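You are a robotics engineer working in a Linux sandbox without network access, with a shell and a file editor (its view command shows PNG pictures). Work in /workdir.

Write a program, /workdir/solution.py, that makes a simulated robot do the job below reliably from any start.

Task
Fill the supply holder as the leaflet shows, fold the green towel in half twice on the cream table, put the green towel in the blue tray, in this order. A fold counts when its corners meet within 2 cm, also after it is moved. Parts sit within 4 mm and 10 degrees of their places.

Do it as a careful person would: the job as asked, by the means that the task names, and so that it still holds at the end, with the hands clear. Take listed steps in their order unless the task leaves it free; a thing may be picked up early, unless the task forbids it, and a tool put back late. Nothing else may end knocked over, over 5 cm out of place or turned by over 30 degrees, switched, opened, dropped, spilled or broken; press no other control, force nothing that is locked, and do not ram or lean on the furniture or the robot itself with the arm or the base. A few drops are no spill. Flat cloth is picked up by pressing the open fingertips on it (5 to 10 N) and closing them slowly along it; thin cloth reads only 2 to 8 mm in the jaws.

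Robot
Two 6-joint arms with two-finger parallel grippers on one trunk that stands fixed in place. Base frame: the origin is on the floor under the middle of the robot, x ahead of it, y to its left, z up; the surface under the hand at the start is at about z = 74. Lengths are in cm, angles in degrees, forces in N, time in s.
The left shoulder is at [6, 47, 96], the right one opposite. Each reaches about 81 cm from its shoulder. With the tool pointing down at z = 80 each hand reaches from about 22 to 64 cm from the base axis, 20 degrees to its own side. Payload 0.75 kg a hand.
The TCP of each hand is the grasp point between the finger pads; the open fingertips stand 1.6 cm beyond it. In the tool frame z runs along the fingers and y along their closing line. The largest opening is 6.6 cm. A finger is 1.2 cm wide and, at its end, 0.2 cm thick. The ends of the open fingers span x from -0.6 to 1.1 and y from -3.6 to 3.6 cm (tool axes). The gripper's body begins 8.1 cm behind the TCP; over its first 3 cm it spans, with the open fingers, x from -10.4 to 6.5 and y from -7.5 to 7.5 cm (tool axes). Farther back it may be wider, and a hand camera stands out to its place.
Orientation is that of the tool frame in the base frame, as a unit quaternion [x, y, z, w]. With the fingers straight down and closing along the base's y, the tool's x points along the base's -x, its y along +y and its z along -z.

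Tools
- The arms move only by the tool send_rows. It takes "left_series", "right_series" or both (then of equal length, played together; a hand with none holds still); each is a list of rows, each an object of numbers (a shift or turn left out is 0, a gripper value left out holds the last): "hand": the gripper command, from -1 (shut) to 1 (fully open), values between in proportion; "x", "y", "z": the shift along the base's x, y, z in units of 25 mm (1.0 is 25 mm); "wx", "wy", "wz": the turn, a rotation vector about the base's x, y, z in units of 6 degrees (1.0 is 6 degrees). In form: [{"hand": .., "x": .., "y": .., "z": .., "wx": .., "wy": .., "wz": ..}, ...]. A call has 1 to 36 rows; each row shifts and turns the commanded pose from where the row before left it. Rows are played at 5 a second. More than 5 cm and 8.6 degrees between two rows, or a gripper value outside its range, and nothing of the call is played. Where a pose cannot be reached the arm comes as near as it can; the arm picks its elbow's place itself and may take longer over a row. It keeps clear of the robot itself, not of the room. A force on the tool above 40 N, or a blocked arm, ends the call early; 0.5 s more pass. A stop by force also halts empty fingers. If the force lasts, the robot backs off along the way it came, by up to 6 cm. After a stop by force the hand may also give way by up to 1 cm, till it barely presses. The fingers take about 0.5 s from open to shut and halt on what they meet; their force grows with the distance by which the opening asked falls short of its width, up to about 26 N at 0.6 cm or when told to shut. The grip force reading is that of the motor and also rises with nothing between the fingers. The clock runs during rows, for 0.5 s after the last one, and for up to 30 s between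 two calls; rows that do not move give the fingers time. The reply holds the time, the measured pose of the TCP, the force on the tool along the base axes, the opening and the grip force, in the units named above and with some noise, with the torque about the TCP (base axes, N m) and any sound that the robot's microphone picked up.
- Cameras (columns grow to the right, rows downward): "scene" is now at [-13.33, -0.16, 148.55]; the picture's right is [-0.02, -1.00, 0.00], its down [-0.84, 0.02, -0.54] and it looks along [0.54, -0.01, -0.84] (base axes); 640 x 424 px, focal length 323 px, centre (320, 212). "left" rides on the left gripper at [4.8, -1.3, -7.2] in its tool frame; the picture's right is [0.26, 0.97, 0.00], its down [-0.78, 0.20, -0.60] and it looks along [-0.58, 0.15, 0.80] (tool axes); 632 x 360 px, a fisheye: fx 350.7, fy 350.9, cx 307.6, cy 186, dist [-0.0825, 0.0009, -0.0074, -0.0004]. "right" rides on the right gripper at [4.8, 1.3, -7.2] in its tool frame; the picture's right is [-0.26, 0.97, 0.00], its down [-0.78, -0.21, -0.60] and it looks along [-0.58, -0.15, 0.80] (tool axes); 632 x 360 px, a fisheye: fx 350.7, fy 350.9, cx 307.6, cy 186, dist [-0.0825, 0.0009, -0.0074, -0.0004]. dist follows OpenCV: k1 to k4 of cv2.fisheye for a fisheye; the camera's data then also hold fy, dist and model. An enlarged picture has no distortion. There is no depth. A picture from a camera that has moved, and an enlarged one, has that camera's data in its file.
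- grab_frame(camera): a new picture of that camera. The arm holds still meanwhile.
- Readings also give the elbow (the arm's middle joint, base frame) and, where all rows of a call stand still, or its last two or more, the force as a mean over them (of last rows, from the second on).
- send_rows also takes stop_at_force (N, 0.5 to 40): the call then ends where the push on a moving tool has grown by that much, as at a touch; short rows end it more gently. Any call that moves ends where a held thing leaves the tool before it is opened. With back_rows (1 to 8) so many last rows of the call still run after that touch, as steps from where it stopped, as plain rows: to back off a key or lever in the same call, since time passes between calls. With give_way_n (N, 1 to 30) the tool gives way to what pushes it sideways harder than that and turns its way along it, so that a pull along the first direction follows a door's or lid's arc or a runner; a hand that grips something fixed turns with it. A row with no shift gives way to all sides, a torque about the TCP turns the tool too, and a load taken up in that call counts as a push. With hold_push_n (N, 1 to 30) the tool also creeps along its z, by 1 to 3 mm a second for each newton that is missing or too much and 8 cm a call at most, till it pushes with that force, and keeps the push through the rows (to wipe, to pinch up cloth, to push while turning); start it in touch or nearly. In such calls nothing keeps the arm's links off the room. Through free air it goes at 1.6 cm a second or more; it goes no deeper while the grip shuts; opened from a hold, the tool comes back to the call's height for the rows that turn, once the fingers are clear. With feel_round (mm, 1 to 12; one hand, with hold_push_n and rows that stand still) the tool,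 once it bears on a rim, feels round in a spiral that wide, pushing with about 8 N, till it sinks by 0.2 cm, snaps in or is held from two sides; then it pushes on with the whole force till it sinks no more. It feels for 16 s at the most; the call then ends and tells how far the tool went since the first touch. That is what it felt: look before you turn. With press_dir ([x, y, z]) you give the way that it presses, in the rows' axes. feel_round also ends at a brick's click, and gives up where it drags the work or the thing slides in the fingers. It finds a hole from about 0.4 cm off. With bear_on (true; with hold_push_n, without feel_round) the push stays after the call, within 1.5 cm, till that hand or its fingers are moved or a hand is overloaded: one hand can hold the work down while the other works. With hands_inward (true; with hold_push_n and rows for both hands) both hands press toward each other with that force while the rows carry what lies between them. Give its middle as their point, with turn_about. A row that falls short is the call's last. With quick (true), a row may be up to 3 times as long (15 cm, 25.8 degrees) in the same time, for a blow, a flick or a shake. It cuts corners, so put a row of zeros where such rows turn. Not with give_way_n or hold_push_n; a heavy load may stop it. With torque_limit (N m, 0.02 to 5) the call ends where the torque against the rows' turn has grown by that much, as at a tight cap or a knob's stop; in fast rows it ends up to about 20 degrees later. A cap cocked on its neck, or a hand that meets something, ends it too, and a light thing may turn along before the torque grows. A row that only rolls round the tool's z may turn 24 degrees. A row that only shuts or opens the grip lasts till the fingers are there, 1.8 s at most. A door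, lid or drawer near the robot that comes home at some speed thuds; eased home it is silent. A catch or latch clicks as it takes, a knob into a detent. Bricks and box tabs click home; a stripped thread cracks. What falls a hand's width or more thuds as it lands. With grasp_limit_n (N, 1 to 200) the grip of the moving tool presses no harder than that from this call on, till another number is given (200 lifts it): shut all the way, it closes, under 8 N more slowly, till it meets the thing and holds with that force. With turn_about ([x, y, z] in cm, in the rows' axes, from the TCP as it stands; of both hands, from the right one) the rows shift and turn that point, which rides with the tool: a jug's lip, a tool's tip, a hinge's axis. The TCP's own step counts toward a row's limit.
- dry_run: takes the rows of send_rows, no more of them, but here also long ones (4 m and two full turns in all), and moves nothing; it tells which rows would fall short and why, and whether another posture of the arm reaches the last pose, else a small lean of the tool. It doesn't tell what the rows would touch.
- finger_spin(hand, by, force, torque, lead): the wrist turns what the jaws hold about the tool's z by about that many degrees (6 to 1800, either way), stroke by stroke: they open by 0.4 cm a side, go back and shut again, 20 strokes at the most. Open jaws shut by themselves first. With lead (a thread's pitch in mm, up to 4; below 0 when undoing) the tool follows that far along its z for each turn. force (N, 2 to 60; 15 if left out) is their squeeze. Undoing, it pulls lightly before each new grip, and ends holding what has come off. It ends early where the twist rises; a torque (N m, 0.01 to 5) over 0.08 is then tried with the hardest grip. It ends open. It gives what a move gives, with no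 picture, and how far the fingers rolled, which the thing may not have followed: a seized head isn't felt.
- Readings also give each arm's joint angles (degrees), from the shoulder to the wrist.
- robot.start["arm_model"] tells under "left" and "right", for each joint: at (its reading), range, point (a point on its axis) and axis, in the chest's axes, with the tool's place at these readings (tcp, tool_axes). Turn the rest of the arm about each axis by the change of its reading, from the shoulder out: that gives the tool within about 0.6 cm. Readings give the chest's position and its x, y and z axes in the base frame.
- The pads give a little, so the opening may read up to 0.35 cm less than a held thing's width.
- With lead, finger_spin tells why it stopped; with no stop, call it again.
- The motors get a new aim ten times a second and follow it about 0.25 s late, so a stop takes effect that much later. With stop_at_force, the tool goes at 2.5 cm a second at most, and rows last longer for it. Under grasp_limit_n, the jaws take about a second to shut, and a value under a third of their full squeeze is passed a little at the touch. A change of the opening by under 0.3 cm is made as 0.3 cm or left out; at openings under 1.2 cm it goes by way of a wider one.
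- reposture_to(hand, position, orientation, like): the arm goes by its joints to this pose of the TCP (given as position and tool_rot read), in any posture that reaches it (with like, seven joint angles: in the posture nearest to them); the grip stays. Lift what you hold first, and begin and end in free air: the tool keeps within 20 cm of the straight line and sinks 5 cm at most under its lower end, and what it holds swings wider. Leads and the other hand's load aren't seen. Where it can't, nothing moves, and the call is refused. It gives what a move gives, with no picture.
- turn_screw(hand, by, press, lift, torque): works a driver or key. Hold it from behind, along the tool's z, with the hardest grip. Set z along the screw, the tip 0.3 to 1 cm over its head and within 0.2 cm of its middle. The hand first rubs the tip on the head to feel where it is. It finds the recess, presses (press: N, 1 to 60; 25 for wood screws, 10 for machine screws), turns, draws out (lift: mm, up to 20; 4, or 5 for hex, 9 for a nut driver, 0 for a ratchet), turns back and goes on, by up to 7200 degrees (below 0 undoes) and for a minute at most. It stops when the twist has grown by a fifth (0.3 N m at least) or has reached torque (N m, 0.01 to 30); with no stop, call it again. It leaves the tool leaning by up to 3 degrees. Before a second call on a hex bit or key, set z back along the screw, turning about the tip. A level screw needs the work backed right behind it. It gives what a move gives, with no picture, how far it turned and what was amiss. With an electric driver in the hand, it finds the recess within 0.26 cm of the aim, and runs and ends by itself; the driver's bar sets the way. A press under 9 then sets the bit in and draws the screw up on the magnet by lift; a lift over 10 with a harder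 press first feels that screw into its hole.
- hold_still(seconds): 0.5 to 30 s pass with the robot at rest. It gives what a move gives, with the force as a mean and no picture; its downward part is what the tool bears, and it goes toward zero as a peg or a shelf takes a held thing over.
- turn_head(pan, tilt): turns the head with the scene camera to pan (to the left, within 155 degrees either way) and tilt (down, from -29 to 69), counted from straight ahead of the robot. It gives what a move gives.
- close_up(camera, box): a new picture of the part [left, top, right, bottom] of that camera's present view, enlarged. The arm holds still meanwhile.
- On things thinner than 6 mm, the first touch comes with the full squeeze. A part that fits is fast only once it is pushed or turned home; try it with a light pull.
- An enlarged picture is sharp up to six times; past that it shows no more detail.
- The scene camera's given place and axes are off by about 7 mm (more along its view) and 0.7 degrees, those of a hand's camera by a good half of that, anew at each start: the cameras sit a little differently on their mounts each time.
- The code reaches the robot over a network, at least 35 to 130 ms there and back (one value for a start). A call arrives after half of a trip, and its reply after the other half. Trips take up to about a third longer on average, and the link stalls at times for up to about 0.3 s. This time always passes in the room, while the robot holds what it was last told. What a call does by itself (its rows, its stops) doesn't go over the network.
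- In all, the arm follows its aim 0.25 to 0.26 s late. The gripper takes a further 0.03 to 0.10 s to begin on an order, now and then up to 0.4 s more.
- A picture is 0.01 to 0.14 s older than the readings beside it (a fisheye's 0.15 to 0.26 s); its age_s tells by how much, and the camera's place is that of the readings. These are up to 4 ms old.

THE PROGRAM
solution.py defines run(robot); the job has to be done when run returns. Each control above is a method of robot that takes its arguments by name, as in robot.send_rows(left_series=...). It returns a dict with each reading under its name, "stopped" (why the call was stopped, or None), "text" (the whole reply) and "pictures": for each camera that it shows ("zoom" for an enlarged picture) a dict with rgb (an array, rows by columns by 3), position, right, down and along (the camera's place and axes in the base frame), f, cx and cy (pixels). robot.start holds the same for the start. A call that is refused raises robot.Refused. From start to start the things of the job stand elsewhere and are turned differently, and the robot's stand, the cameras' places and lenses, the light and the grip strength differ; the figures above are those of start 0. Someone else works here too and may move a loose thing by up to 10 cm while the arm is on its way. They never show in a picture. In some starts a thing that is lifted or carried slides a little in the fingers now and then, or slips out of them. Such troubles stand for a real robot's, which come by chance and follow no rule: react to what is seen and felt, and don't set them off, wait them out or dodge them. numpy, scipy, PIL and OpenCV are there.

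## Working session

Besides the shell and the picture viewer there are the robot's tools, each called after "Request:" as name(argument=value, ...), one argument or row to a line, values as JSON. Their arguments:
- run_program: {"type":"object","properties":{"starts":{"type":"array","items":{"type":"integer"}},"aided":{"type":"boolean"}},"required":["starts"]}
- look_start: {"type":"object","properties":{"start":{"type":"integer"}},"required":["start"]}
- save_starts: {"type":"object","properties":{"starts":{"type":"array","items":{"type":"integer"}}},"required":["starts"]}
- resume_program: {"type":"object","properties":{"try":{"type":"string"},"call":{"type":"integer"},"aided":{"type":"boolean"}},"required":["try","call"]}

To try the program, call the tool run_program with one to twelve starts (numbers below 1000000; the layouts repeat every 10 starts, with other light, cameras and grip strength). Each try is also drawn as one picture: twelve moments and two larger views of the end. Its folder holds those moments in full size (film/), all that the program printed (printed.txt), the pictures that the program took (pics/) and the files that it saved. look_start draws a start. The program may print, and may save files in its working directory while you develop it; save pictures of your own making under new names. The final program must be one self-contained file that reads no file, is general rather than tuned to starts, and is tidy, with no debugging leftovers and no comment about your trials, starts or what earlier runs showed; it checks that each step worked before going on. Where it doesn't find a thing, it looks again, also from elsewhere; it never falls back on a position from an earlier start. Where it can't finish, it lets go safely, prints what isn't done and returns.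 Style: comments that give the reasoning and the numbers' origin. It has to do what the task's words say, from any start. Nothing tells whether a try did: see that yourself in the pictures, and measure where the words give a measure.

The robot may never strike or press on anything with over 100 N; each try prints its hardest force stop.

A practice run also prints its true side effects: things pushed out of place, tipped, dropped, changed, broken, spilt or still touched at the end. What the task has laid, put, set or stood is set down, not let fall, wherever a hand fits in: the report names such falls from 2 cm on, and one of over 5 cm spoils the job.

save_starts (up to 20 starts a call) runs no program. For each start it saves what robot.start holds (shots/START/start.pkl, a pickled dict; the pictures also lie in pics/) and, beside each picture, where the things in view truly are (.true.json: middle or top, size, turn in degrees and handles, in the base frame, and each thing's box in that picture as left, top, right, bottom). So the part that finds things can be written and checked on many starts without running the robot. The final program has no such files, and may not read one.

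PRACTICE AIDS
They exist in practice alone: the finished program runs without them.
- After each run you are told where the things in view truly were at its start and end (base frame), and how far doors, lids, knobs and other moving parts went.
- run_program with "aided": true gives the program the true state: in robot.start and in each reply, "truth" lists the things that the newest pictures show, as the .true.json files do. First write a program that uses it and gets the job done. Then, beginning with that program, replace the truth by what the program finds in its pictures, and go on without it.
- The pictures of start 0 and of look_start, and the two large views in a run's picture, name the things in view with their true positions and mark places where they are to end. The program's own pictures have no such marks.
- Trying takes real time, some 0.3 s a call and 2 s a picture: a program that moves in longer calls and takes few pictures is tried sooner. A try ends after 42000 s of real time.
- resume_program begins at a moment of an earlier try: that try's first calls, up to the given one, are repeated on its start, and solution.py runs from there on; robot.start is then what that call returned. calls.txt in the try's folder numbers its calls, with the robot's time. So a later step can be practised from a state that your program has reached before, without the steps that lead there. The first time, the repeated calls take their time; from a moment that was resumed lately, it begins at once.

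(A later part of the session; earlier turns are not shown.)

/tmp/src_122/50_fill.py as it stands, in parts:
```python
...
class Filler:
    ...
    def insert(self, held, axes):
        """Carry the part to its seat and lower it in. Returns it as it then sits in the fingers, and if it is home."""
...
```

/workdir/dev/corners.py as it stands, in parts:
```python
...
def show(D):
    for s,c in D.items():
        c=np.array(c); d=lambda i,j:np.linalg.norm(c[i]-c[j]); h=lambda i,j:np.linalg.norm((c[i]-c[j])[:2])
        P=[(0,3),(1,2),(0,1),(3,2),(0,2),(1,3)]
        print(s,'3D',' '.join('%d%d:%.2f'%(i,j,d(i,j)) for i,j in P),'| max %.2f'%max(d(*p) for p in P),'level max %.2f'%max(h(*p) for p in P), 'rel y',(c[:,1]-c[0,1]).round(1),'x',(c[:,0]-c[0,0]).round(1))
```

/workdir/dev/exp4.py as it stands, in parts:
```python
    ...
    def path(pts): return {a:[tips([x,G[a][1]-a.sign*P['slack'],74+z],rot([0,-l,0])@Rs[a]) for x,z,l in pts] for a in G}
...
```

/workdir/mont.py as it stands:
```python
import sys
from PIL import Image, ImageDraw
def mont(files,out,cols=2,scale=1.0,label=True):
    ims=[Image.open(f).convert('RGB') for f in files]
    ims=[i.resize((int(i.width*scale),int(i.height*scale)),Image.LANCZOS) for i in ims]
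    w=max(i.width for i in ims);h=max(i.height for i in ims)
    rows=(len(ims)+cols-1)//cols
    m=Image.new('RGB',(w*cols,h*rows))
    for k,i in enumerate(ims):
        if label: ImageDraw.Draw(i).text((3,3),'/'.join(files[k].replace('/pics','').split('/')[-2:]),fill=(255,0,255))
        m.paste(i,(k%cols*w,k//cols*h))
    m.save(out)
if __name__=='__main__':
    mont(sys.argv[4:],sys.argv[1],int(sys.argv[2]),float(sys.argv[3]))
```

Request:
run_program(
  starts=[800,801,802,803,804,805,806,807,808,809,812,817],
)

```text
start 800: the program ran to its end; ended at 480 s after 355 calls; force stops 0; side effects: none; picture: runs/122_start800/film.png
truly, at the start (base frame, cm): green wire spool middle [43.4, 43.1, 75.5], turned -92.0 degrees; red wire spool middle [40.3, 54.5, 75.5], turned -176.0 degrees; black wire spool middle [36.3, 27.5, 75.5], turned -26.0 degrees; glue bottle middle [49.8, 50.3, 77.9], turned -51.0 degrees; blue fuse jar middle [36.3, 34.7, 76.1], turned -118.0 degrees; yellow grease pot middle [34.6, 42.6, 75.6], turned 12.0 degrees; green towel middle [42.1, 2.2, 74.1], its own corners [[26.1, 21.8, 74.1], [29.5, -18.2, 74.1], [57.2, -16.9, 74.1], [53.8, 23.0, 74.1]], 100% lying open; cream table top [60.0, 1.5, 74.0], turned -90.0 degrees; towel tray top [45.0, -33.0, 74.4], turned -90.0 degrees; blue tray middle [45.0, -33.0, 75.7], turned -90.0 degrees; leaflet middle [75.4, 29.7, 87.3], turned -102.0 degrees
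truly, at the end (base frame, cm): green wire spool middle [58.3, 28.7, 76.3], turned -92.0 degrees; red wire spool middle [58.3, 43.2, 76.3], turned -176.0 degrees; black wire spool middle [58.3, 35.9, 76.3], turned 12.0 degrees; glue bottle middle [52.0, 43.3, 78.7], turned -52.0 degrees; blue fuse jar middle [51.8, 35.9, 76.9], turned -120.0 degrees; yellow grease pot middle [51.9, 28.8, 76.4], turned 9.0 degrees; green towel middle [42.4, -32.4, 74.8], its own corners [[32.5, -38.7, 74.6], [32.8, -38.4, 74.9], [33.3, -38.7, 75.4], [32.5, -38.0, 74.5]], 26% lying open; cream table top [60.0, 1.5, 74.0], turned -90.0 degrees; towel tray top [45.2, -32.6, 74.4], turned -91.0 degrees; blue tray middle [45.2, -32.6, 75.7], turned -91.0 degrees
All done.

start 801: the program ran to its end; ended at 494 s after 360 calls; force stops 0; side effects: none; picture: runs/122_start801/film.png
truly, at the start (base frame, cm): green wire spool middle [42.2, 47.9, 75.5], turned -106.0 degrees; red wire spool middle [43.5, 39.5, 75.5], turned 169.0 degrees; black wire spool middle [41.1, 29.8, 75.5], turned 156.0 degrees; glue bottle middle [32.7, 34.9, 77.9], turned -107.0 degrees; blue fuse jar middle [29.2, 43.0, 76.1], turned 176.0 degrees; yellow grease pot middle [32.2, 53.2, 75.6], turned 138.0 degrees; green towel middle [50.4, 0.6, 74.1], its own corners [[35.0, 20.6, 74.1], [37.2, -19.4, 74.1], [64.9, -19.0, 74.1], [62.7, 21.1, 74.1]], 100% lying open; cream table top [60.0, 1.5, 74.0], turned -90.0 degrees; towel tray top [45.0, -33.0, 74.4], turned -90.0 degrees; blue tray middle [45.0, -33.0, 75.7], turned -90.0 degrees
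truly, at the end (base frame, cm): green wire spool middle [58.3, 28.7, 76.3], turned -105.0 degrees; red wire spool middle [58.2, 43.2, 76.3], turned 166.0 degrees; black wire spool middle [58.3, 35.9, 76.3], turned 155.0 degrees; glue bottle middle [52.0, 43.1, 78.7], turned -107.0 degrees; blue fuse jar middle [52.0, 35.9, 76.9], turned 176.0 degrees; yellow grease pot middle [52.0, 28.7, 76.4], turned 138.0 degrees; green towel middle [41.4, -32.3, 74.8], its own corners [[31.3, -38.4, 74.6], [31.3, -37.8, 74.8], [32.1, -38.0, 75.8], [31.4, -37.6, 74.5]], 26% lying open; cream table top [60.0, 1.5, 74.0], turned -90.0 degrees; towel tray top [44.1, -32.6, 74.4], turned -91.0 degrees; blue tray middle [44.1, -32.6, 75.7], turned -91.0 degrees
Setback: the grease pot is no longer where it was.
All done.

start 802: the program ran to its end; ended at 537 s after 365 calls; force stops 0; side effects: none; picture: runs/122_start802/film.png
truly, at the start (base frame, cm): green wire spool middle [55.9, 51.4, 75.5], turned 69.0 degrees; red wire spool middle [49.5, 28.3, 75.5], turned -66.0 degrees; black wire spool middle [38.4, 42.5, 75.5], turned -151.0 degrees; glue bottle middle [38.4, 33.8, 77.9], turned 65.0 degrees; blue fuse jar middle [33.7, 53.8, 76.1], turned 80.0 degrees; yellow grease pot middle [43.2, 53.1, 75.6], turned -28.0 degrees; green towel middle [51.9, 0.5, 74.1], its own corners [[34.6, 18.9, 74.1], [40.8, -20.8, 74.1], [68.3, -17.5, 74.1], [62.1, 22.1, 74.1]], 100% lying open; cream table top [65.0, 1.5, 74.0], turned -90.0 degrees; towel tray top [50.0, -33.0, 74.4], turned -90.0 degrees; blue tray middle [50.0, -33.0, 75.7], turned -90.0 degrees
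truly, at the end (base frame, cm): green wire spool middle [63.1, 28.8, 76.3], turned 73.0 degrees; red wire spool middle [63.3, 43.2, 76.3], turned -75.0 degrees; black wire spool middle [63.1, 36.0, 76.3], turned -151.0 degrees; glue bottle middle [57.0, 43.2, 78.7], turned 65.0 degrees; blue fuse jar middle [57.0, 36.0, 76.9], turned 80.0 degrees; yellow grease pot middle [56.9, 28.7, 76.4], turned -29.0 degrees; green towel middle [46.5, -32.2, 74.9], its own corners [[36.3, -37.6, 74.5], [36.9, -37.7, 75.9], [36.9, -37.7, 76.2], [37.0, -38.1, 74.5]], 27% lying open; cream table top [65.0, 1.5, 74.0], turned -90.0 degrees; towel tray top [49.0, -32.3, 74.4], turned -91.0 degrees; blue tray middle [49.0, -32.3, 75.7], turned -91.0 degrees
Setback: the red spool is not in the fingers.
All done.

start 803: the program ran to its end; ended at 482 s after 352 calls; force stops 0; side effects: none; picture: runs/122_start803/film.png
truly, at the start (base frame, cm): green wire spool middle [32.6, 54.3, 75.5], turned -175.0 degrees; red wire spool middle [37.7, 35.2, 75.5], turned -91.0 degrees; black wire spool middle [39.2, 27.8, 75.5], turned 89.0 degrees; glue bottle middle [47.2, 51.1, 77.9], turned -42.0 degrees; blue fuse jar middle [44.4, 42.1, 76.1], turned -132.0 degrees; yellow grease pot middle [30.3, 42.2, 75.6], turned -99.0 degrees; green towel middle [46.2, -1.3, 74.1], its own corners [[30.3, 18.3, 74.1], [33.5, -21.7, 74.1], [61.2, -20.5, 74.1], [58.0, 19.5, 74.1]], 100% lying open; cream table top [60.0, 1.5, 74.0], turned -90.0 degrees; towel tray top [45.0, -33.0, 74.4], turned -90.0 degrees; blue tray middle [45.0, -33.0, 75.7], turned -90.0 degrees
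truly, at the end (base frame, cm): green wire spool middle [58.3, 28.7, 76.3], turned -175.0 degrees; red wire spool middle [58.2, 43.2, 76.3], turned -72.0 degrees; black wire spool middle [58.3, 35.9, 76.3], turned 88.0 degrees; glue bottle middle [52.0, 43.1, 78.7], turned -42.0 degrees; blue fuse jar middle [51.8, 36.0, 76.9], turned -132.0 degrees; yellow grease pot middle [52.0, 28.9, 76.4], turned -98.0 degrees; green towel middle [42.9, -32.3, 74.8], its own corners [[32.8, -37.7, 74.7], [32.8, -37.6, 74.8], [33.2, -37.9, 75.7], [33.1, -37.4, 74.5]], 27% lying open; cream table top [60.0, 1.5, 74.0], turned -90.0 degrees; towel tray top [45.6, -32.4, 74.4], turned -92.0 degrees; blue tray middle [45.6, -32.4, 75.7], turned -92.0 degrees
All done.

start 804: the program ran to its end; ended at 471 s after 351 calls; force stops 0; side effects: none; picture: runs/122_start804/film.png
truly, at the start (base frame, cm): green wire spool middle [44.1, 29.9, 75.5], turned 84.0 degrees; red wire spool middle [34.8, 27.6, 75.5], turned 148.0 degrees; black wire spool middle [34.0, 43.8, 75.5], turned 72.0 degrees; glue bottle middle [42.9, 53.7, 77.9], turned -149.0 degrees; blue fuse jar middle [55.1, 51.4, 76.1], turned 86.0 degrees; yellow grease pot middle [30.4, 36.1, 75.6], turned 148.0 degrees; green towel middle [47.6, -1.1, 74.1], its own corners [[31.8, 18.6, 74.1], [34.8, -21.4, 74.1], [62.5, -20.4, 74.1], [59.5, 19.6, 74.1]], 100% lying open; cream table top [60.0, 1.5, 74.0], turned -90.0 degrees; towel tray top [45.0, -33.0, 74.4], turned -90.0 degrees; leaflet middle [78.1, 20.8, 87.3], turned -93.0 degrees
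truly, at the end (base frame, cm): green wire spool middle [58.3, 28.7, 76.3], turned 83.0 degrees; red wire spool middle [58.3, 43.2, 76.3], turned 147.0 degrees; black wire spool middle [58.2, 35.9, 76.3], turned 72.0 degrees; glue bottle middle [52.1, 43.2, 78.7], turned -148.0 degrees; blue fuse jar middle [51.9, 36.0, 76.9], turned 87.0 degrees; yellow grease pot middle [51.9, 28.8, 76.4], turned 148.0 degrees; green towel middle [42.1, -33.1, 74.8], its own corners [[32.3, -39.1, 74.6], [32.4, -38.9, 74.9], [33.0, -39.2, 75.6], [32.3, -38.5, 74.5]], 26% lying open; cream table top [60.0, 1.5, 74.0], turned -90.0 degrees; towel tray top [45.0, -32.7, 74.4], turned -91.0 degrees; blue tray middle [45.0, -32.7, 75.7], turned -91.0 degrees
All done.

start 805: the program ran to its end; ended at 476 s after 355 calls; force stops 0; side effects: none; picture: runs/122_start805/film.png
truly, at the start (base frame, cm): green wire spool middle [48.8, 53.8, 75.5], turned -96.0 degrees; red wire spool middle [43.5, 30.4, 75.5], turned 112.0 degrees; black wire spool middle [36.6, 29.2, 75.5], turned -179.0 degrees; glue bottle middle [39.0, 47.2, 77.9], turned -130.0 degrees; blue fuse jar middle [27.7, 30.0, 76.1], turned -71.0 degrees; yellow grease pot middle [38.1, 39.0, 75.6], turned 31.0 degrees; green towel middle [50.7, 0.0, 74.1], its own corners [[35.8, 20.4, 74.1], [37.0, -19.7, 74.1], [64.7, -19.9, 74.1], [63.5, 20.2, 74.1]], 100% lying open; cream table top [60.0, 1.5, 74.0], turned -90.0 degrees; towel tray top [45.0, -33.0, 74.4], turned -90.0 degrees; blue tray middle [45.0, -33.0, 75.7], turned -90.0 degrees
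truly, at the end (base frame, cm): green wire spool middle [58.2, 28.8, 76.3], turned -97.0 degrees; red wire spool middle [58.1, 43.1, 76.3], turned 110.0 degrees; black wire spool middle [58.2, 36.0, 76.3], turned -180.0 degrees; glue bottle middle [52.0, 43.1, 78.7], turned -129.0 degrees; blue fuse jar middle [52.0, 35.9, 76.9], turned -73.0 degrees; yellow grease pot middle [52.0, 28.9, 76.4], turned 31.0 degrees; green towel middle [43.0, -32.1, 74.8], its own corners [[32.6, -37.1, 74.6], [32.6, -36.7, 74.8], [33.3, -37.1, 75.9], [32.6, -36.7, 74.5]], 27% lying open; cream table top [60.0, 1.5, 74.0], turned -90.0 degrees; towel tray top [45.3, -32.4, 74.4], turned -92.0 degrees; blue tray middle [45.3, -32.4, 75.7], turned -92.0 degrees
All done.

start 806: the program ran to its end; ended at 477 s after 349 calls; force stops 0; side effects: none; picture: runs/122_start806/film.png
truly, at the start (base frame, cm): green wire spool middle [37.6, 50.0, 75.5], turned 9.0 degrees; red wire spool middle [33.7, 41.1, 75.5], turned 110.0 degrees; black wire spool middle [39.0, 30.3, 75.5], turned -22.0 degrees; glue bottle middle [30.3, 33.9, 77.9], turned 122.0 degrees; blue fuse jar middle [26.6, 51.7, 76.1], turned -160.0 degrees; yellow grease pot middle [26.2, 41.6, 75.6], turned 119.0 degrees; green towel middle [43.9, 1.6, 74.1], its own corners [[30.1, 22.7, 74.1], [29.3, -17.4, 74.1], [57.0, -19.0, 74.1], [57.8, 21.1, 74.1]], 100% lying open; cream table top [55.0, 1.5, 74.0], turned -90.0 degrees; towel tray top [40.0, -33.0, 74.4], turned -90.0 degrees; blue tray middle [40.0, -33.0, 75.7], turned -90.0 degrees; leaflet middle [71.9, 22.1, 87.3], turned -93.0 degrees
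truly, at the end (base frame, cm): green wire spool middle [53.2, 28.8, 76.3], turned 9.0 degrees; red wire spool middle [53.3, 43.2, 76.3], turned 108.0 degrees; black wire spool middle [53.3, 35.9, 76.3], turned -22.0 degrees; glue bottle middle [47.0, 43.2, 78.7], turned 121.0 degrees; blue fuse jar middle [46.9, 35.9, 76.9], turned -160.0 degrees; yellow grease pot middle [47.0, 28.7, 76.4], turned 120.0 degrees; green towel middle [36.8, -32.6, 74.8], its own corners [[27.1, -39.2, 74.5], [27.1, -38.5, 74.7], [28.1, -39.1, 75.9], [27.5, -38.8, 74.5]], 27% lying open; cream table top [55.0, 1.5, 74.0], turned -90.0 degrees; towel tray top [39.9, -32.6, 74.4], turned -91.0 degrees; blue tray middle [39.9, -32.6, 75.7], turned -91.0 degrees
All done.

start 807: the program ran to its end; ended at 504 s after 356 calls; force stops 0; side effects: none; picture: runs/122_start807/film.png
truly, at the start (base frame, cm): green wire spool middle [46.6, 47.5, 75.5], turned 171.0 degrees; red wire spool middle [42.5, 29.1, 75.5], turned -100.0 degrees; black wire spool middle [51.5, 30.7, 75.5], turned -166.0 degrees; glue bottle middle [49.1, 37.0, 77.9], turned -175.0 degrees; blue fuse jar middle [42.7, 37.4, 76.1], turned 32.0 degrees; yellow grease pot middle [62.8, 51.9, 75.6], turned 32.0 degrees; green towel middle [52.9, -1.1, 74.1], its own corners [[37.2, 18.7, 74.1], [40.0, -21.3, 74.1], [67.7, -20.4, 74.1], [64.9, 19.6, 74.1]], 100% lying open; cream table top [70.0, 1.5, 74.0], turned -90.0 degrees; towel tray top [55.0, -33.0, 74.4], turned -90.0 degrees; blue tray middle [55.0, -33.0, 75.7], turned -90.0 degrees
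truly, at the end (base frame, cm): green wire spool middle [68.3, 28.8, 76.3], turned 171.0 degrees; red wire spool middle [68.3, 43.2, 76.3], turned -103.0 degrees; black wire spool middle [68.3, 36.0, 76.3], turned -137.0 degrees; glue bottle middle [62.0, 43.2, 78.7], turned -175.0 degrees; blue fuse jar middle [61.8, 36.0, 76.9], turned 31.0 degrees; yellow grease pot middle [61.9, 28.7, 76.4], turned 34.0 degrees; green towel middle [54.2, -32.1, 74.8], its own corners [[43.3, -37.0, 74.6], [43.6, -36.6, 74.9], [44.1, -36.9, 75.6], [44.2, -36.8, 74.5]], 27% lying open; cream table top [70.0, 1.5, 74.0], turned -90.0 degrees; towel tray top [56.1, -32.4, 74.4], turned -91.0 degrees
All done.

start 808: the program ran to its end; ended at 508 s after 355 calls; force stops 0; side effects: none; picture: runs/122_start808/film.png
truly, at the start (base frame, cm): green wire spool middle [39.7, 51.2, 75.5], turned 84.0 degrees; red wire spool middle [38.2, 42.1, 75.5], turned 133.0 degrees; black wire spool middle [41.4, 32.9, 75.5], turned 86.0 degrees; glue bottle middle [31.3, 30.3, 77.9], turned 83.0 degrees; blue fuse jar middle [29.2, 47.0, 76.1], turned -40.0 degrees; yellow grease pot middle [50.6, 53.5, 75.6], turned 106.0 degrees; green towel middle [48.8, 1.0, 74.1], its own corners [[30.9, 18.8, 74.1], [38.3, -20.6, 74.1], [65.7, -16.5, 74.1], [58.3, 22.9, 74.1]], 100% lying open; cream table top [60.0, 1.5, 74.0], turned -90.0 degrees; towel tray top [45.0, -33.0, 74.4], turned -90.0 degrees; blue tray middle [45.0, -33.0, 75.7], turned -90.0 degrees
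truly, at the end (base frame, cm): green wire spool middle [58.3, 28.7, 76.3], turned 84.0 degrees; red wire spool middle [58.3, 43.2, 76.3], turned 133.0 degrees; black wire spool middle [58.2, 36.0, 76.3], turned 86.0 degrees; glue bottle middle [52.0, 43.2, 78.7], turned 81.0 degrees; blue fuse jar middle [52.0, 35.9, 76.9], turned -41.0 degrees; yellow grease pot middle [52.0, 28.8, 76.4], turned 105.0 degrees; green towel middle [43.2, -32.3, 74.8], its own corners [[32.6, -36.8, 74.6], [32.7, -36.7, 74.9], [33.2, -37.2, 75.5], [32.7, -36.5, 74.5]], 27% lying open; cream table top [60.0, 1.5, 74.0], turned -90.0 degrees; towel tray top [45.4, -32.5, 74.4], turned -91.0 degrees; blue tray middle [45.4, -32.5, 75.7], turned -91.0 degrees
All done.

start 809: the program ran to its end; ended at 479 s after 349 calls; force stops 0; side effects: none; picture: runs/122_start809/film.png
truly, at the start (base frame, cm): green wire spool middle [34.6, 45.2, 75.5], turned -155.0 degrees; red wire spool middle [45.6, 41.2, 75.5], turned 103.0 degrees; black wire spool middle [43.0, 30.4, 75.5], turned 171.0 degrees; glue bottle middle [30.0, 38.4, 77.9], turned 22.0 degrees; blue fuse jar middle [39.7, 55.9, 76.1], turned 141.0 degrees; yellow grease pot middle [34.3, 28.7, 75.6], turned -28.0 degrees; green towel middle [44.9, -0.4, 74.1], its own corners [[27.9, 18.3, 74.1], [33.4, -21.4, 74.1], [60.9, -18.7, 74.1], [55.5, 21.0, 74.1]], 100% lying open; cream table top [60.0, 1.5, 74.0], turned -90.0 degrees; towel tray top [45.0, -33.0, 74.4], turned -90.0 degrees; blue tray middle [45.0, -33.0, 75.7], turned -90.0 degrees
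truly, at the end (base frame, cm): green wire spool middle [58.2, 28.8, 76.3], turned -156.0 degrees; red wire spool middle [58.3, 43.2, 76.3], turned 104.0 degrees; black wire spool middle [58.3, 36.0, 76.3], turned 170.0 degrees; glue bottle middle [52.0, 43.3, 78.7], turned 21.0 degrees; blue fuse jar middle [52.0, 35.9, 76.9], turned 143.0 degrees; yellow grease pot middle [51.9, 28.7, 76.4], turned -28.0 degrees; green towel middle [41.9, -31.9, 74.8], its own corners [[32.3, -38.4, 74.6], [32.4, -37.9, 74.8], [33.0, -38.3, 75.5], [32.4, -37.6, 74.5]], 27% lying open; cream table top [60.0, 1.5, 74.0], turned -90.0 degrees; towel tray top [45.1, -32.5, 74.4], turned -91.0 degrees; blue tray middle [45.1, -32.5, 75.7], turned -91.0 degrees
All done.

start 812: the program ran to its end; ended at 483 s after 355 calls; force stops 0; side effects: none; picture: runs/122_start812/film.png
truly, at the start (base frame, cm): green wire spool middle [55.9, 51.4, 75.5], turned 69.0 degrees; red wire spool middle [49.5, 28.3, 75.5], turned -66.0 degrees; black wire spool middle [38.4, 42.5, 75.5], turned -151.0 degrees; glue bottle middle [38.4, 33.8, 77.9], turned 65.0 degrees; blue fuse jar middle [33.7, 53.8, 76.1], turned 80.0 degrees; yellow grease pot middle [43.2, 53.1, 75.6], turned -28.0 degrees; green towel middle [51.9, 0.5, 74.1], its own corners [[34.6, 18.9, 74.1], [40.8, -20.8, 74.1], [68.3, -17.5, 74.1], [62.1, 22.1, 74.1]], 100% lying open; cream table top [65.0, 1.5, 74.0], turned -90.0 degrees; towel tray top [50.0, -33.0, 74.4], turned -90.0 degrees; blue tray middle [50.0, -33.0, 75.7], turned -90.0 degrees
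truly, at the end (base frame, cm): green wire spool middle [63.2, 28.8, 76.3], turned 59.0 degrees; red wire spool middle [63.3, 43.2, 76.3], turned -67.0 degrees; black wire spool middle [63.3, 35.9, 76.3], turned -152.0 degrees; glue bottle middle [57.0, 43.2, 78.7], turned 64.0 degrees; blue fuse jar middle [57.1, 35.8, 76.9], turned 80.0 degrees; yellow grease pot middle [57.0, 28.8, 76.4], turned -29.0 degrees; green towel middle [47.0, -32.4, 74.8], its own corners [[37.0, -38.1, 74.6], [37.0, -37.6, 74.8], [37.8, -38.2, 75.9], [37.2, -37.8, 74.5]], 27% lying open; cream table top [65.0, 1.5, 74.0], turned -90.0 degrees; towel tray top [49.7, -32.5, 74.4], turned -91.0 degrees; blue tray middle [49.7, -32.5, 75.7], turned -91.0 degrees
All done.

start 817: the program ran to its end; ended at 519 s after 363 calls; force stops 0; side effects: none; picture: runs/122_start817/film.png
truly, at the start (base frame, cm): green wire spool middle [46.6, 47.5, 75.5], turned 171.0 degrees; red wire spool middle [42.5, 29.1, 75.5], turned -100.0 degrees; black wire spool middle [51.5, 30.7, 75.5], turned -166.0 degrees; glue bottle middle [49.1, 37.0, 77.9], turned -175.0 degrees; blue fuse jar middle [42.7, 37.4, 76.1], turned 32.0 degrees; yellow grease pot middle [62.8, 51.9, 75.6], turned 32.0 degrees; green towel middle [52.9, -1.1, 74.1], its own corners [[37.2, 18.7, 74.1], [40.0, -21.3, 74.1], [67.7, -20.4, 74.1], [64.9, 19.6, 74.1]], 100% lying open; cream table top [70.0, 1.5, 74.0], turned -90.0 degrees; towel tray top [55.0, -33.0, 74.4], turned -90.0 degrees
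truly, at the end (base frame, cm): green wire spool middle [68.1, 28.8, 76.3], turned 170.0 degrees; red wire spool middle [68.3, 43.2, 76.3], turned -104.0 degrees; black wire spool middle [68.3, 36.0, 76.3], turned -127.0 degrees; glue bottle middle [61.8, 43.2, 78.7], turned -174.0 degrees; blue fuse jar middle [61.8, 35.9, 76.9], turned 32.0 degrees; yellow grease pot middle [62.1, 29.0, 76.4], turned 34.0 degrees; green towel middle [52.9, -32.3, 74.8], its own corners [[42.8, -38.2, 74.7], [43.0, -38.0, 74.9], [43.8, -38.5, 75.6], [43.2, -37.9, 74.5]], 25% lying open; cream table top [70.0, 1.5, 74.0], turned -90.0 degrees; towel tray top [55.6, -32.2, 74.4], turned -92.0 degrees
All done.
```

```bash
cd /workdir; cmp solution.py dev/final_122.py && echo same; python3 - <<'EOF'
import sys; sys.path.insert(0,'dev')
from corners import show
show({800:[[32.5,-38.7,74.6],[32.8,-38.4,74.9],[33.3,-38.7,75.4],[32.5,-38.0,74.5]],
801:[[31.3,-38.4,74.6],[31.3,-37.8,74.8],[32.1,-38.0,75.8],[31.4,-37.6,74.5]],
802:[[36.3,-37.6,74.5],[36.9,-37.7,75.9],[36.9,-37.7,76.2],[37.0,-38.1,74.5]],
803:[[32.8,-37.7,74.7],[32.8,-37.6,74.8],[33.2,-37.9,75.7],[33.1,-37.4,74.5]],
804:[[32.3,-39.1,74.6],[32.4,-38.9,74.9],[33.0,-39.2,75.6],[32.3,-38.5,74.5]],
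805:[[32.6,-37.1,74.6],[32.6,-36.7,74.8],[33.3,-37.1,75.9],[32.6,-36.7,74.5]],
806:[[27.1,-39.2,74.5],[27.1,-38.5,74.7],[28.1,-39.1,75.9],[27.5,-38.8,74.5]],
807:[[43.3,-37.0,74.6],[43.6,-36.6,74.9],[44.1,-36.9,75.6],[44.2,-36.8,74.5]],
808:[[32.6,-36.8,74.6],[32.7,-36.7,74.9],[33.2,-37.2,75.5],[32.7,-36.5,74.5]],
809:[[32.3,-38.4,74.6],[32.4,-37.9,74.8],[33.0,-38.3,75.5],[32.4,-37.6,74.5]],
812:[[37.0,-38.1,74.6],[37.0,-37.6,74.8],[37.8,-38.2,75.9],[37.2,-37.8,74.5]],
817:[[42.8,-38.2,74.7],[43.0,-38.0,74.9],[43.8,-38.5,75.6],[43.2,-37.9,74.5]]})
EOF
F=""; for d in runs/122_*; do F="$F $(ls $d/pics/*zoom.png | tail -1)"; done; python3 mont.py /tmp/m.png 4 0.55 $F; grep -n "is not in the fingers" -B12 -A6 src/50_fill.py | head -90; ls runs/122_start802/pics | grep png | sed -n 1,70p | tr '\n' ' '
```

```text
same
800 3D 03:0.71 12:0.77 01:0.52 32:1.39 02:1.13 13:0.64 | max 1.39 level max 1.06 rel y [0.  0.3 0.  0.7] x [0.  0.3 0.8 0. ]
801 3D 03:0.81 12:1.30 01:0.63 32:1.53 02:1.50 13:0.37 | max 1.53 level max 0.89 rel y [0.  0.6 0.4 0.8] x [0.  0.  0.8 0.1]
802 3D 03:0.86 12:0.30 01:1.53 32:1.75 02:1.81 13:1.46 | max 1.81 level max 0.86 rel y [ 0.  -0.1 -0.1 -0.5] x [0.  0.6 0.6 0.7]
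803 3D 03:0.47 12:1.03 01:0.14 32:1.30 02:1.10 13:0.47 | max 1.30 level max 0.51 rel y [ 0.   0.1 -0.2  0.3] x [0.  0.  0.4 0.3]
804 3D 03:0.61 12:0.97 01:0.37 32:1.48 02:1.22 13:0.57 | max 1.48 level max 0.99 rel y [ 0.   0.2 -0.1  0.6] x [0.  0.1 0.7 0. ]
805 3D 03:0.41 12:1.36 01:0.45 32:1.62 02:1.48 13:0.30 | max 1.62 level max 0.81 rel y [0.  0.4 0.  0.4] x [0.  0.  0.7 0. ]
806 3D 03:0.57 12:1.67 01:0.73 32:1.55 02:1.72 13:0.54 | max 1.72 level max 1.17 rel y [0.  0.7 0.1 0.4] x [0.  0.  1.  0.4]
807 3D 03:0.93 12:0.91 01:0.58 32:1.11 02:1.28 13:0.75 | max 1.28 level max 0.92 rel y [0.  0.4 0.1 0.2] x [0.  0.3 0.8 0.9]
808 3D 03:0.33 12:0.93 01:0.33 32:1.32 02:1.15 13:0.45 | max 1.32 level max 0.86 rel y [ 0.   0.1 -0.4  0.3] x [0.  0.1 0.6 0.1]
809 3D 03:0.81 12:1.00 01:0.55 32:1.36 02:1.14 13:0.42 | max 1.36 level max 0.92 rel y [0.  0.5 0.1 0.8] x [0.  0.1 0.7 0.1]
812 3D 03:0.37 12:1.49 01:0.54 32:1.57 02:1.53 13:0.41 | max 1.57 level max 1.00 rel y [ 0.   0.5 -0.1  0.3] x [0.  0.  0.8 0.2]
817 3D 03:0.54 12:1.17 01:0.35 32:1.39 02:1.38 13:0.46 | max 1.39 level max 1.04 rel y [ 0.   0.2 -0.3  0.3] x [0.  0.2 1.  0.4]
149-        turn, shares = rotvec(axes @ now_axes.T), np.linspace(0, 1, int(norm(pos - now)) + 4)
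150-        way = np.vstack([at(now + t * (pos - now), 0) + points @ (rot(t * turn) @ now_axes).T for t in shares])
151-        height = min(now[2], pos[2])
152-        while min(thing.distance(way + UP * height).min() for thing in obstacles + [self.holder, TOP]) < 1.5:
153-            height += 0.5
154-        self.arm.go((at(now, max(height, now[2])), now_axes), (at(pos, max(height, pos[2])), axes), (pos, axes),
155-                    speed=17, opening=opening)
156-        log(' travel',round(height-TABLE,1),self.arm.pose()[0]-pos) #DEV
157-        self.check_grip(held)
158-
159-    def check_grip(self, held):
160-        if held and abs(self.arm.width - self.span(held)) > 0.8:
161:            raise Setback(f"the {held.name} is not in the fingers")
162-
163-    def sight_held(self, view, held, touched):
164-        """The held part in tool axes, from a hand picture. If it doesn't fit where it was, it may have slid
165-        down in the fingers, or have been swung about them by something that it touched."""
166-        part = held.posed(view.tcp + view.tool @ held.pos, view.tool @ held.axes)
167-        mask, pivot, fits = finger_mask(self.arm, view, 5), view.tcp + view.tool @ PAD, []
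000_left.png 000_right.png 000_scene.png 005_scene.png 006_zoom.png 007_zoom.png 008_zoom.png 009_zoom.png 010_zoom.png 011_zoom.png 013_zoom.png 017_left.png 020_left.png 022_left.png 023_zoom.png 027_left.png 031_left.png 043_zoom.png 047_left.png 054_left.png 067_left.png 074_left.png 081_left.png 095_left.png 101_left.png 109_left.png 125_left.png 131_left.png 138_left.png 147_left.png 152_left.png 159_left.png 167_left.png 173_left.png 180_left.png 187_left.png 195_zoom.png 196_zoom.png 197_zoom.png 201_right.png 204_right.png 206_right.png 207_zoom.png 210_right.png 211_zoom.png 214_right.png 215_zoom.png 219_left.png 220_zoom.png 222_right.png 223_zoom.png 241_zoom.png 242_zoom.png 263_zoom.png 264_zoom.png 267_zoom.png 281_zoom.png 289_zoom.png 295_zoom.png 296_zoom.png 298_zoom.png 299_zoom.png 301_zoom.png 310_zoom.png 311_zoom.png 312_zoom.png 313_zoom.png 316_right.png 319_right.png 320_zoom.png 
```

View /tmp/m.png

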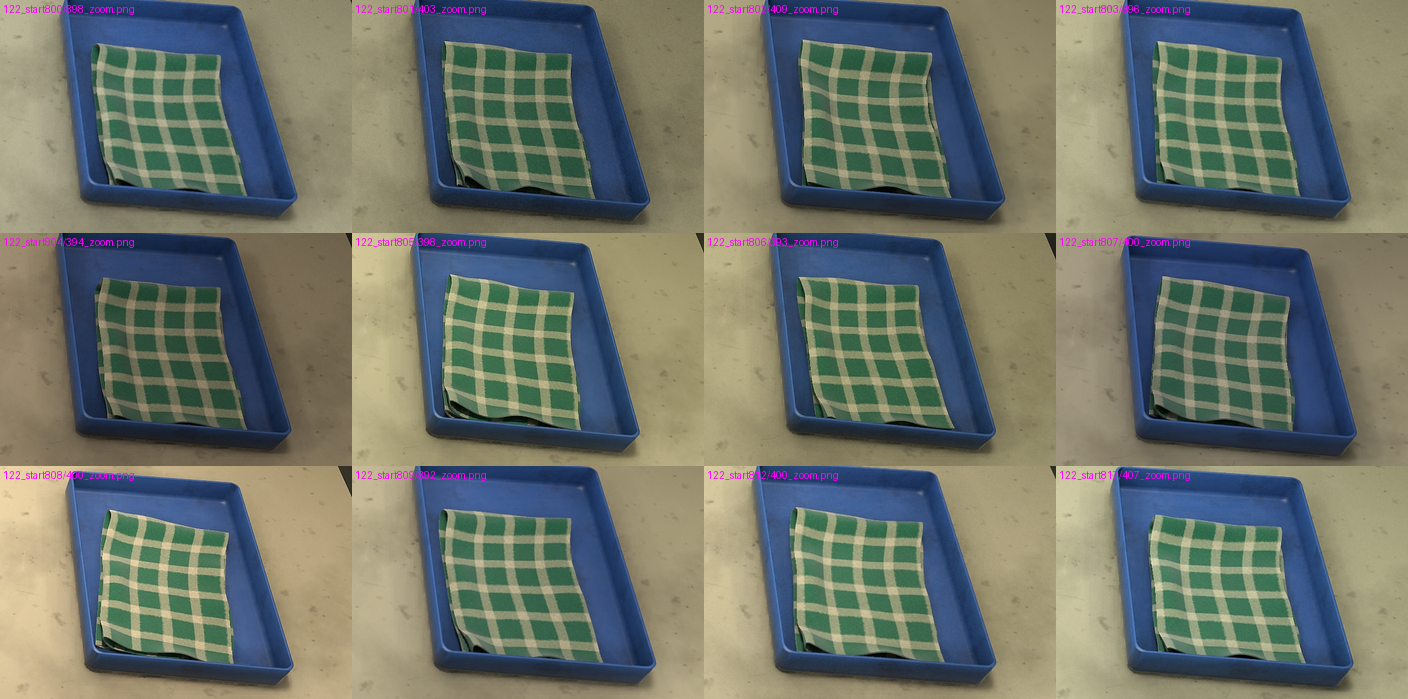

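```bash
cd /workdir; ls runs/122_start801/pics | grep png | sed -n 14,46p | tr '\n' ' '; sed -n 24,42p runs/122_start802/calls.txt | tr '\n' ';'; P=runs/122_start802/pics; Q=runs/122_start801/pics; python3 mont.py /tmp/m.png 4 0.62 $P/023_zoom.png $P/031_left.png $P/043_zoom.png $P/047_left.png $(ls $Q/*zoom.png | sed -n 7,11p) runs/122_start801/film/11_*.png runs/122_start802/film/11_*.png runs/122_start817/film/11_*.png
```

```text
022_left.png 023_zoom.png 027_left.png 030_left.png 038_left.png 053_left.png 059_left.png 066_left.png 079_left.png 085_left.png 092_left.png 105_left.png 111_left.png 119_left.png 127_left.png 133_left.png 138_zoom.png 139_zoom.png 143_left.png 150_left.png 159_left.png 164_left.png 171_left.png 180_left.png 188_zoom.png 189_zoom.png 190_zoom.png 193_right.png 197_right.png 199_right.png 200_zoom.png 203_right.png 204_zoom.png 24 34.7 s send_rows;25 35.9 s hold_still;26 36.0 s grab_frame;27 37.7 s send_rows;28 38.7 s send_rows;29 39.8 s send_rows;30 42.2 s send_rows;31 44.7 s send_rows;32 46.1 s send_rows;33 47.4 s send_rows;34 48.7 s send_rows;35 51.9 s send_rows;36 52.1 s close_up;37 64.7 s send_rows;38 65.8 s hold_still;39 66.0 s grab_frame;40 67.6 s send_rows;41 68.7 s send_rows;42 71.1 s send_rows;
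```

View /tmp/m.png

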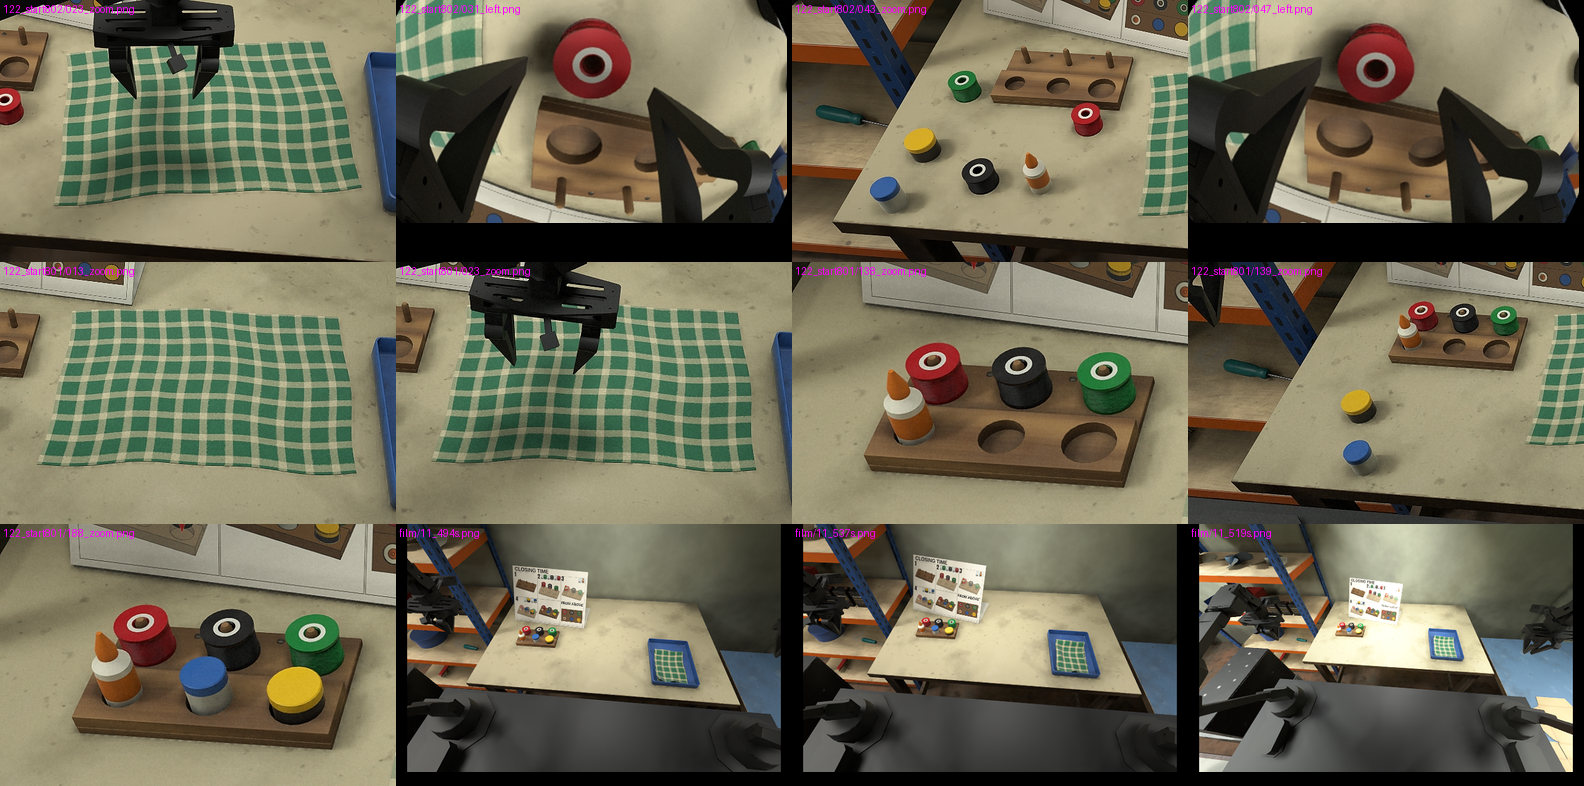

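```bash
cd /workdir; cmp solution.py runs/122_start800/solution.py && echo "same as last run"; grep -n -i -E "open\(|pickle|imread|truth|\blog\(|debug|trial|earlier run|start [0-9]|run [0-9]|TODO" solution.py; grep -n "^import\|^from" solution.py; sed -n 1,22p solution.py; tail -22 solution.py
```

```text
same as last run
354:    rgb, tints = rgb[pale], np.log(rgb[pale][:, ::2] / rgb[pale][:, 1:2])
416:    step = norm(np.log((sample(view.rgb, outer) + 10.0) / (sample(view.rgb, inner) + 10.0)))
985:        misfit = norm(np.log(np.sort(sides)[::-1] * plan.cell / size)) + 1 - cv2.contourArea(contour) / np.prod(sides)
1099:        tint = np.log(top[..., 1] / top[..., 0])
7:import copy
8:import itertools
10:import cv2
11:import numpy as np
12:from scipy.optimize import least_squares, linear_sum_assignment
13:from scipy.spatial.transform import Rotation
"""Fill the supply holder as the leaflet shows, fold the towel twice, and put it in the tray.

The scene camera finds the things, by their colours and known shapes. The arms' readings are off by up to some
centimetres at the fingertips, so each hand's camera measures its arm's error against those same things and
steers the last part of every grasp and fit. Lengths are in cm, angles in degrees, forces in N.
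"""
import copy
import itertools

import cv2
import numpy as np
from scipy.optimize import least_squares, linear_sum_assignment
from scipy.spatial.transform import Rotation

TABLE = 74.0                       # height of the table top (task text)
AHEAD, LEFT, UP = np.eye(3)
DOWN = np.diag([-1.0, 1.0, -1.0])  # fingers straight down, closing along y
TIP = 1.6                          # open fingertips beyond the TCP (task text)
FULL = 6.6                         # the largest opening (task text)


class Trouble(Exception):
    return Filler(rig, holder, leaflet, seats, table_edge), Folder(rig, table_edge, tray)


def run(robot):
    rig = Rig(robot)
    to_do = ["fill the holder", "fold the towel once", "fold it again", "put it in the tray, still folded"]
    try:
        filler, folder = survey(rig)
        persist(rig, filler.calibrate)
        filler.fill()
        to_do.pop(0)
        persist(rig, folder.first_fold, tries=4)
        to_do.pop(0)
        folder.smooth_crease()
        persist(rig, folder.second_fold)
        to_do.pop(0)
        folder.transfer()
        folder.check_stowed()
        print("All done.")
    except (Trouble, robot.Refused) as trouble:
        rig.withdraw()
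        print(f"Stopped: {trouble}. Not done: {'; '.join(to_do)}.")
```

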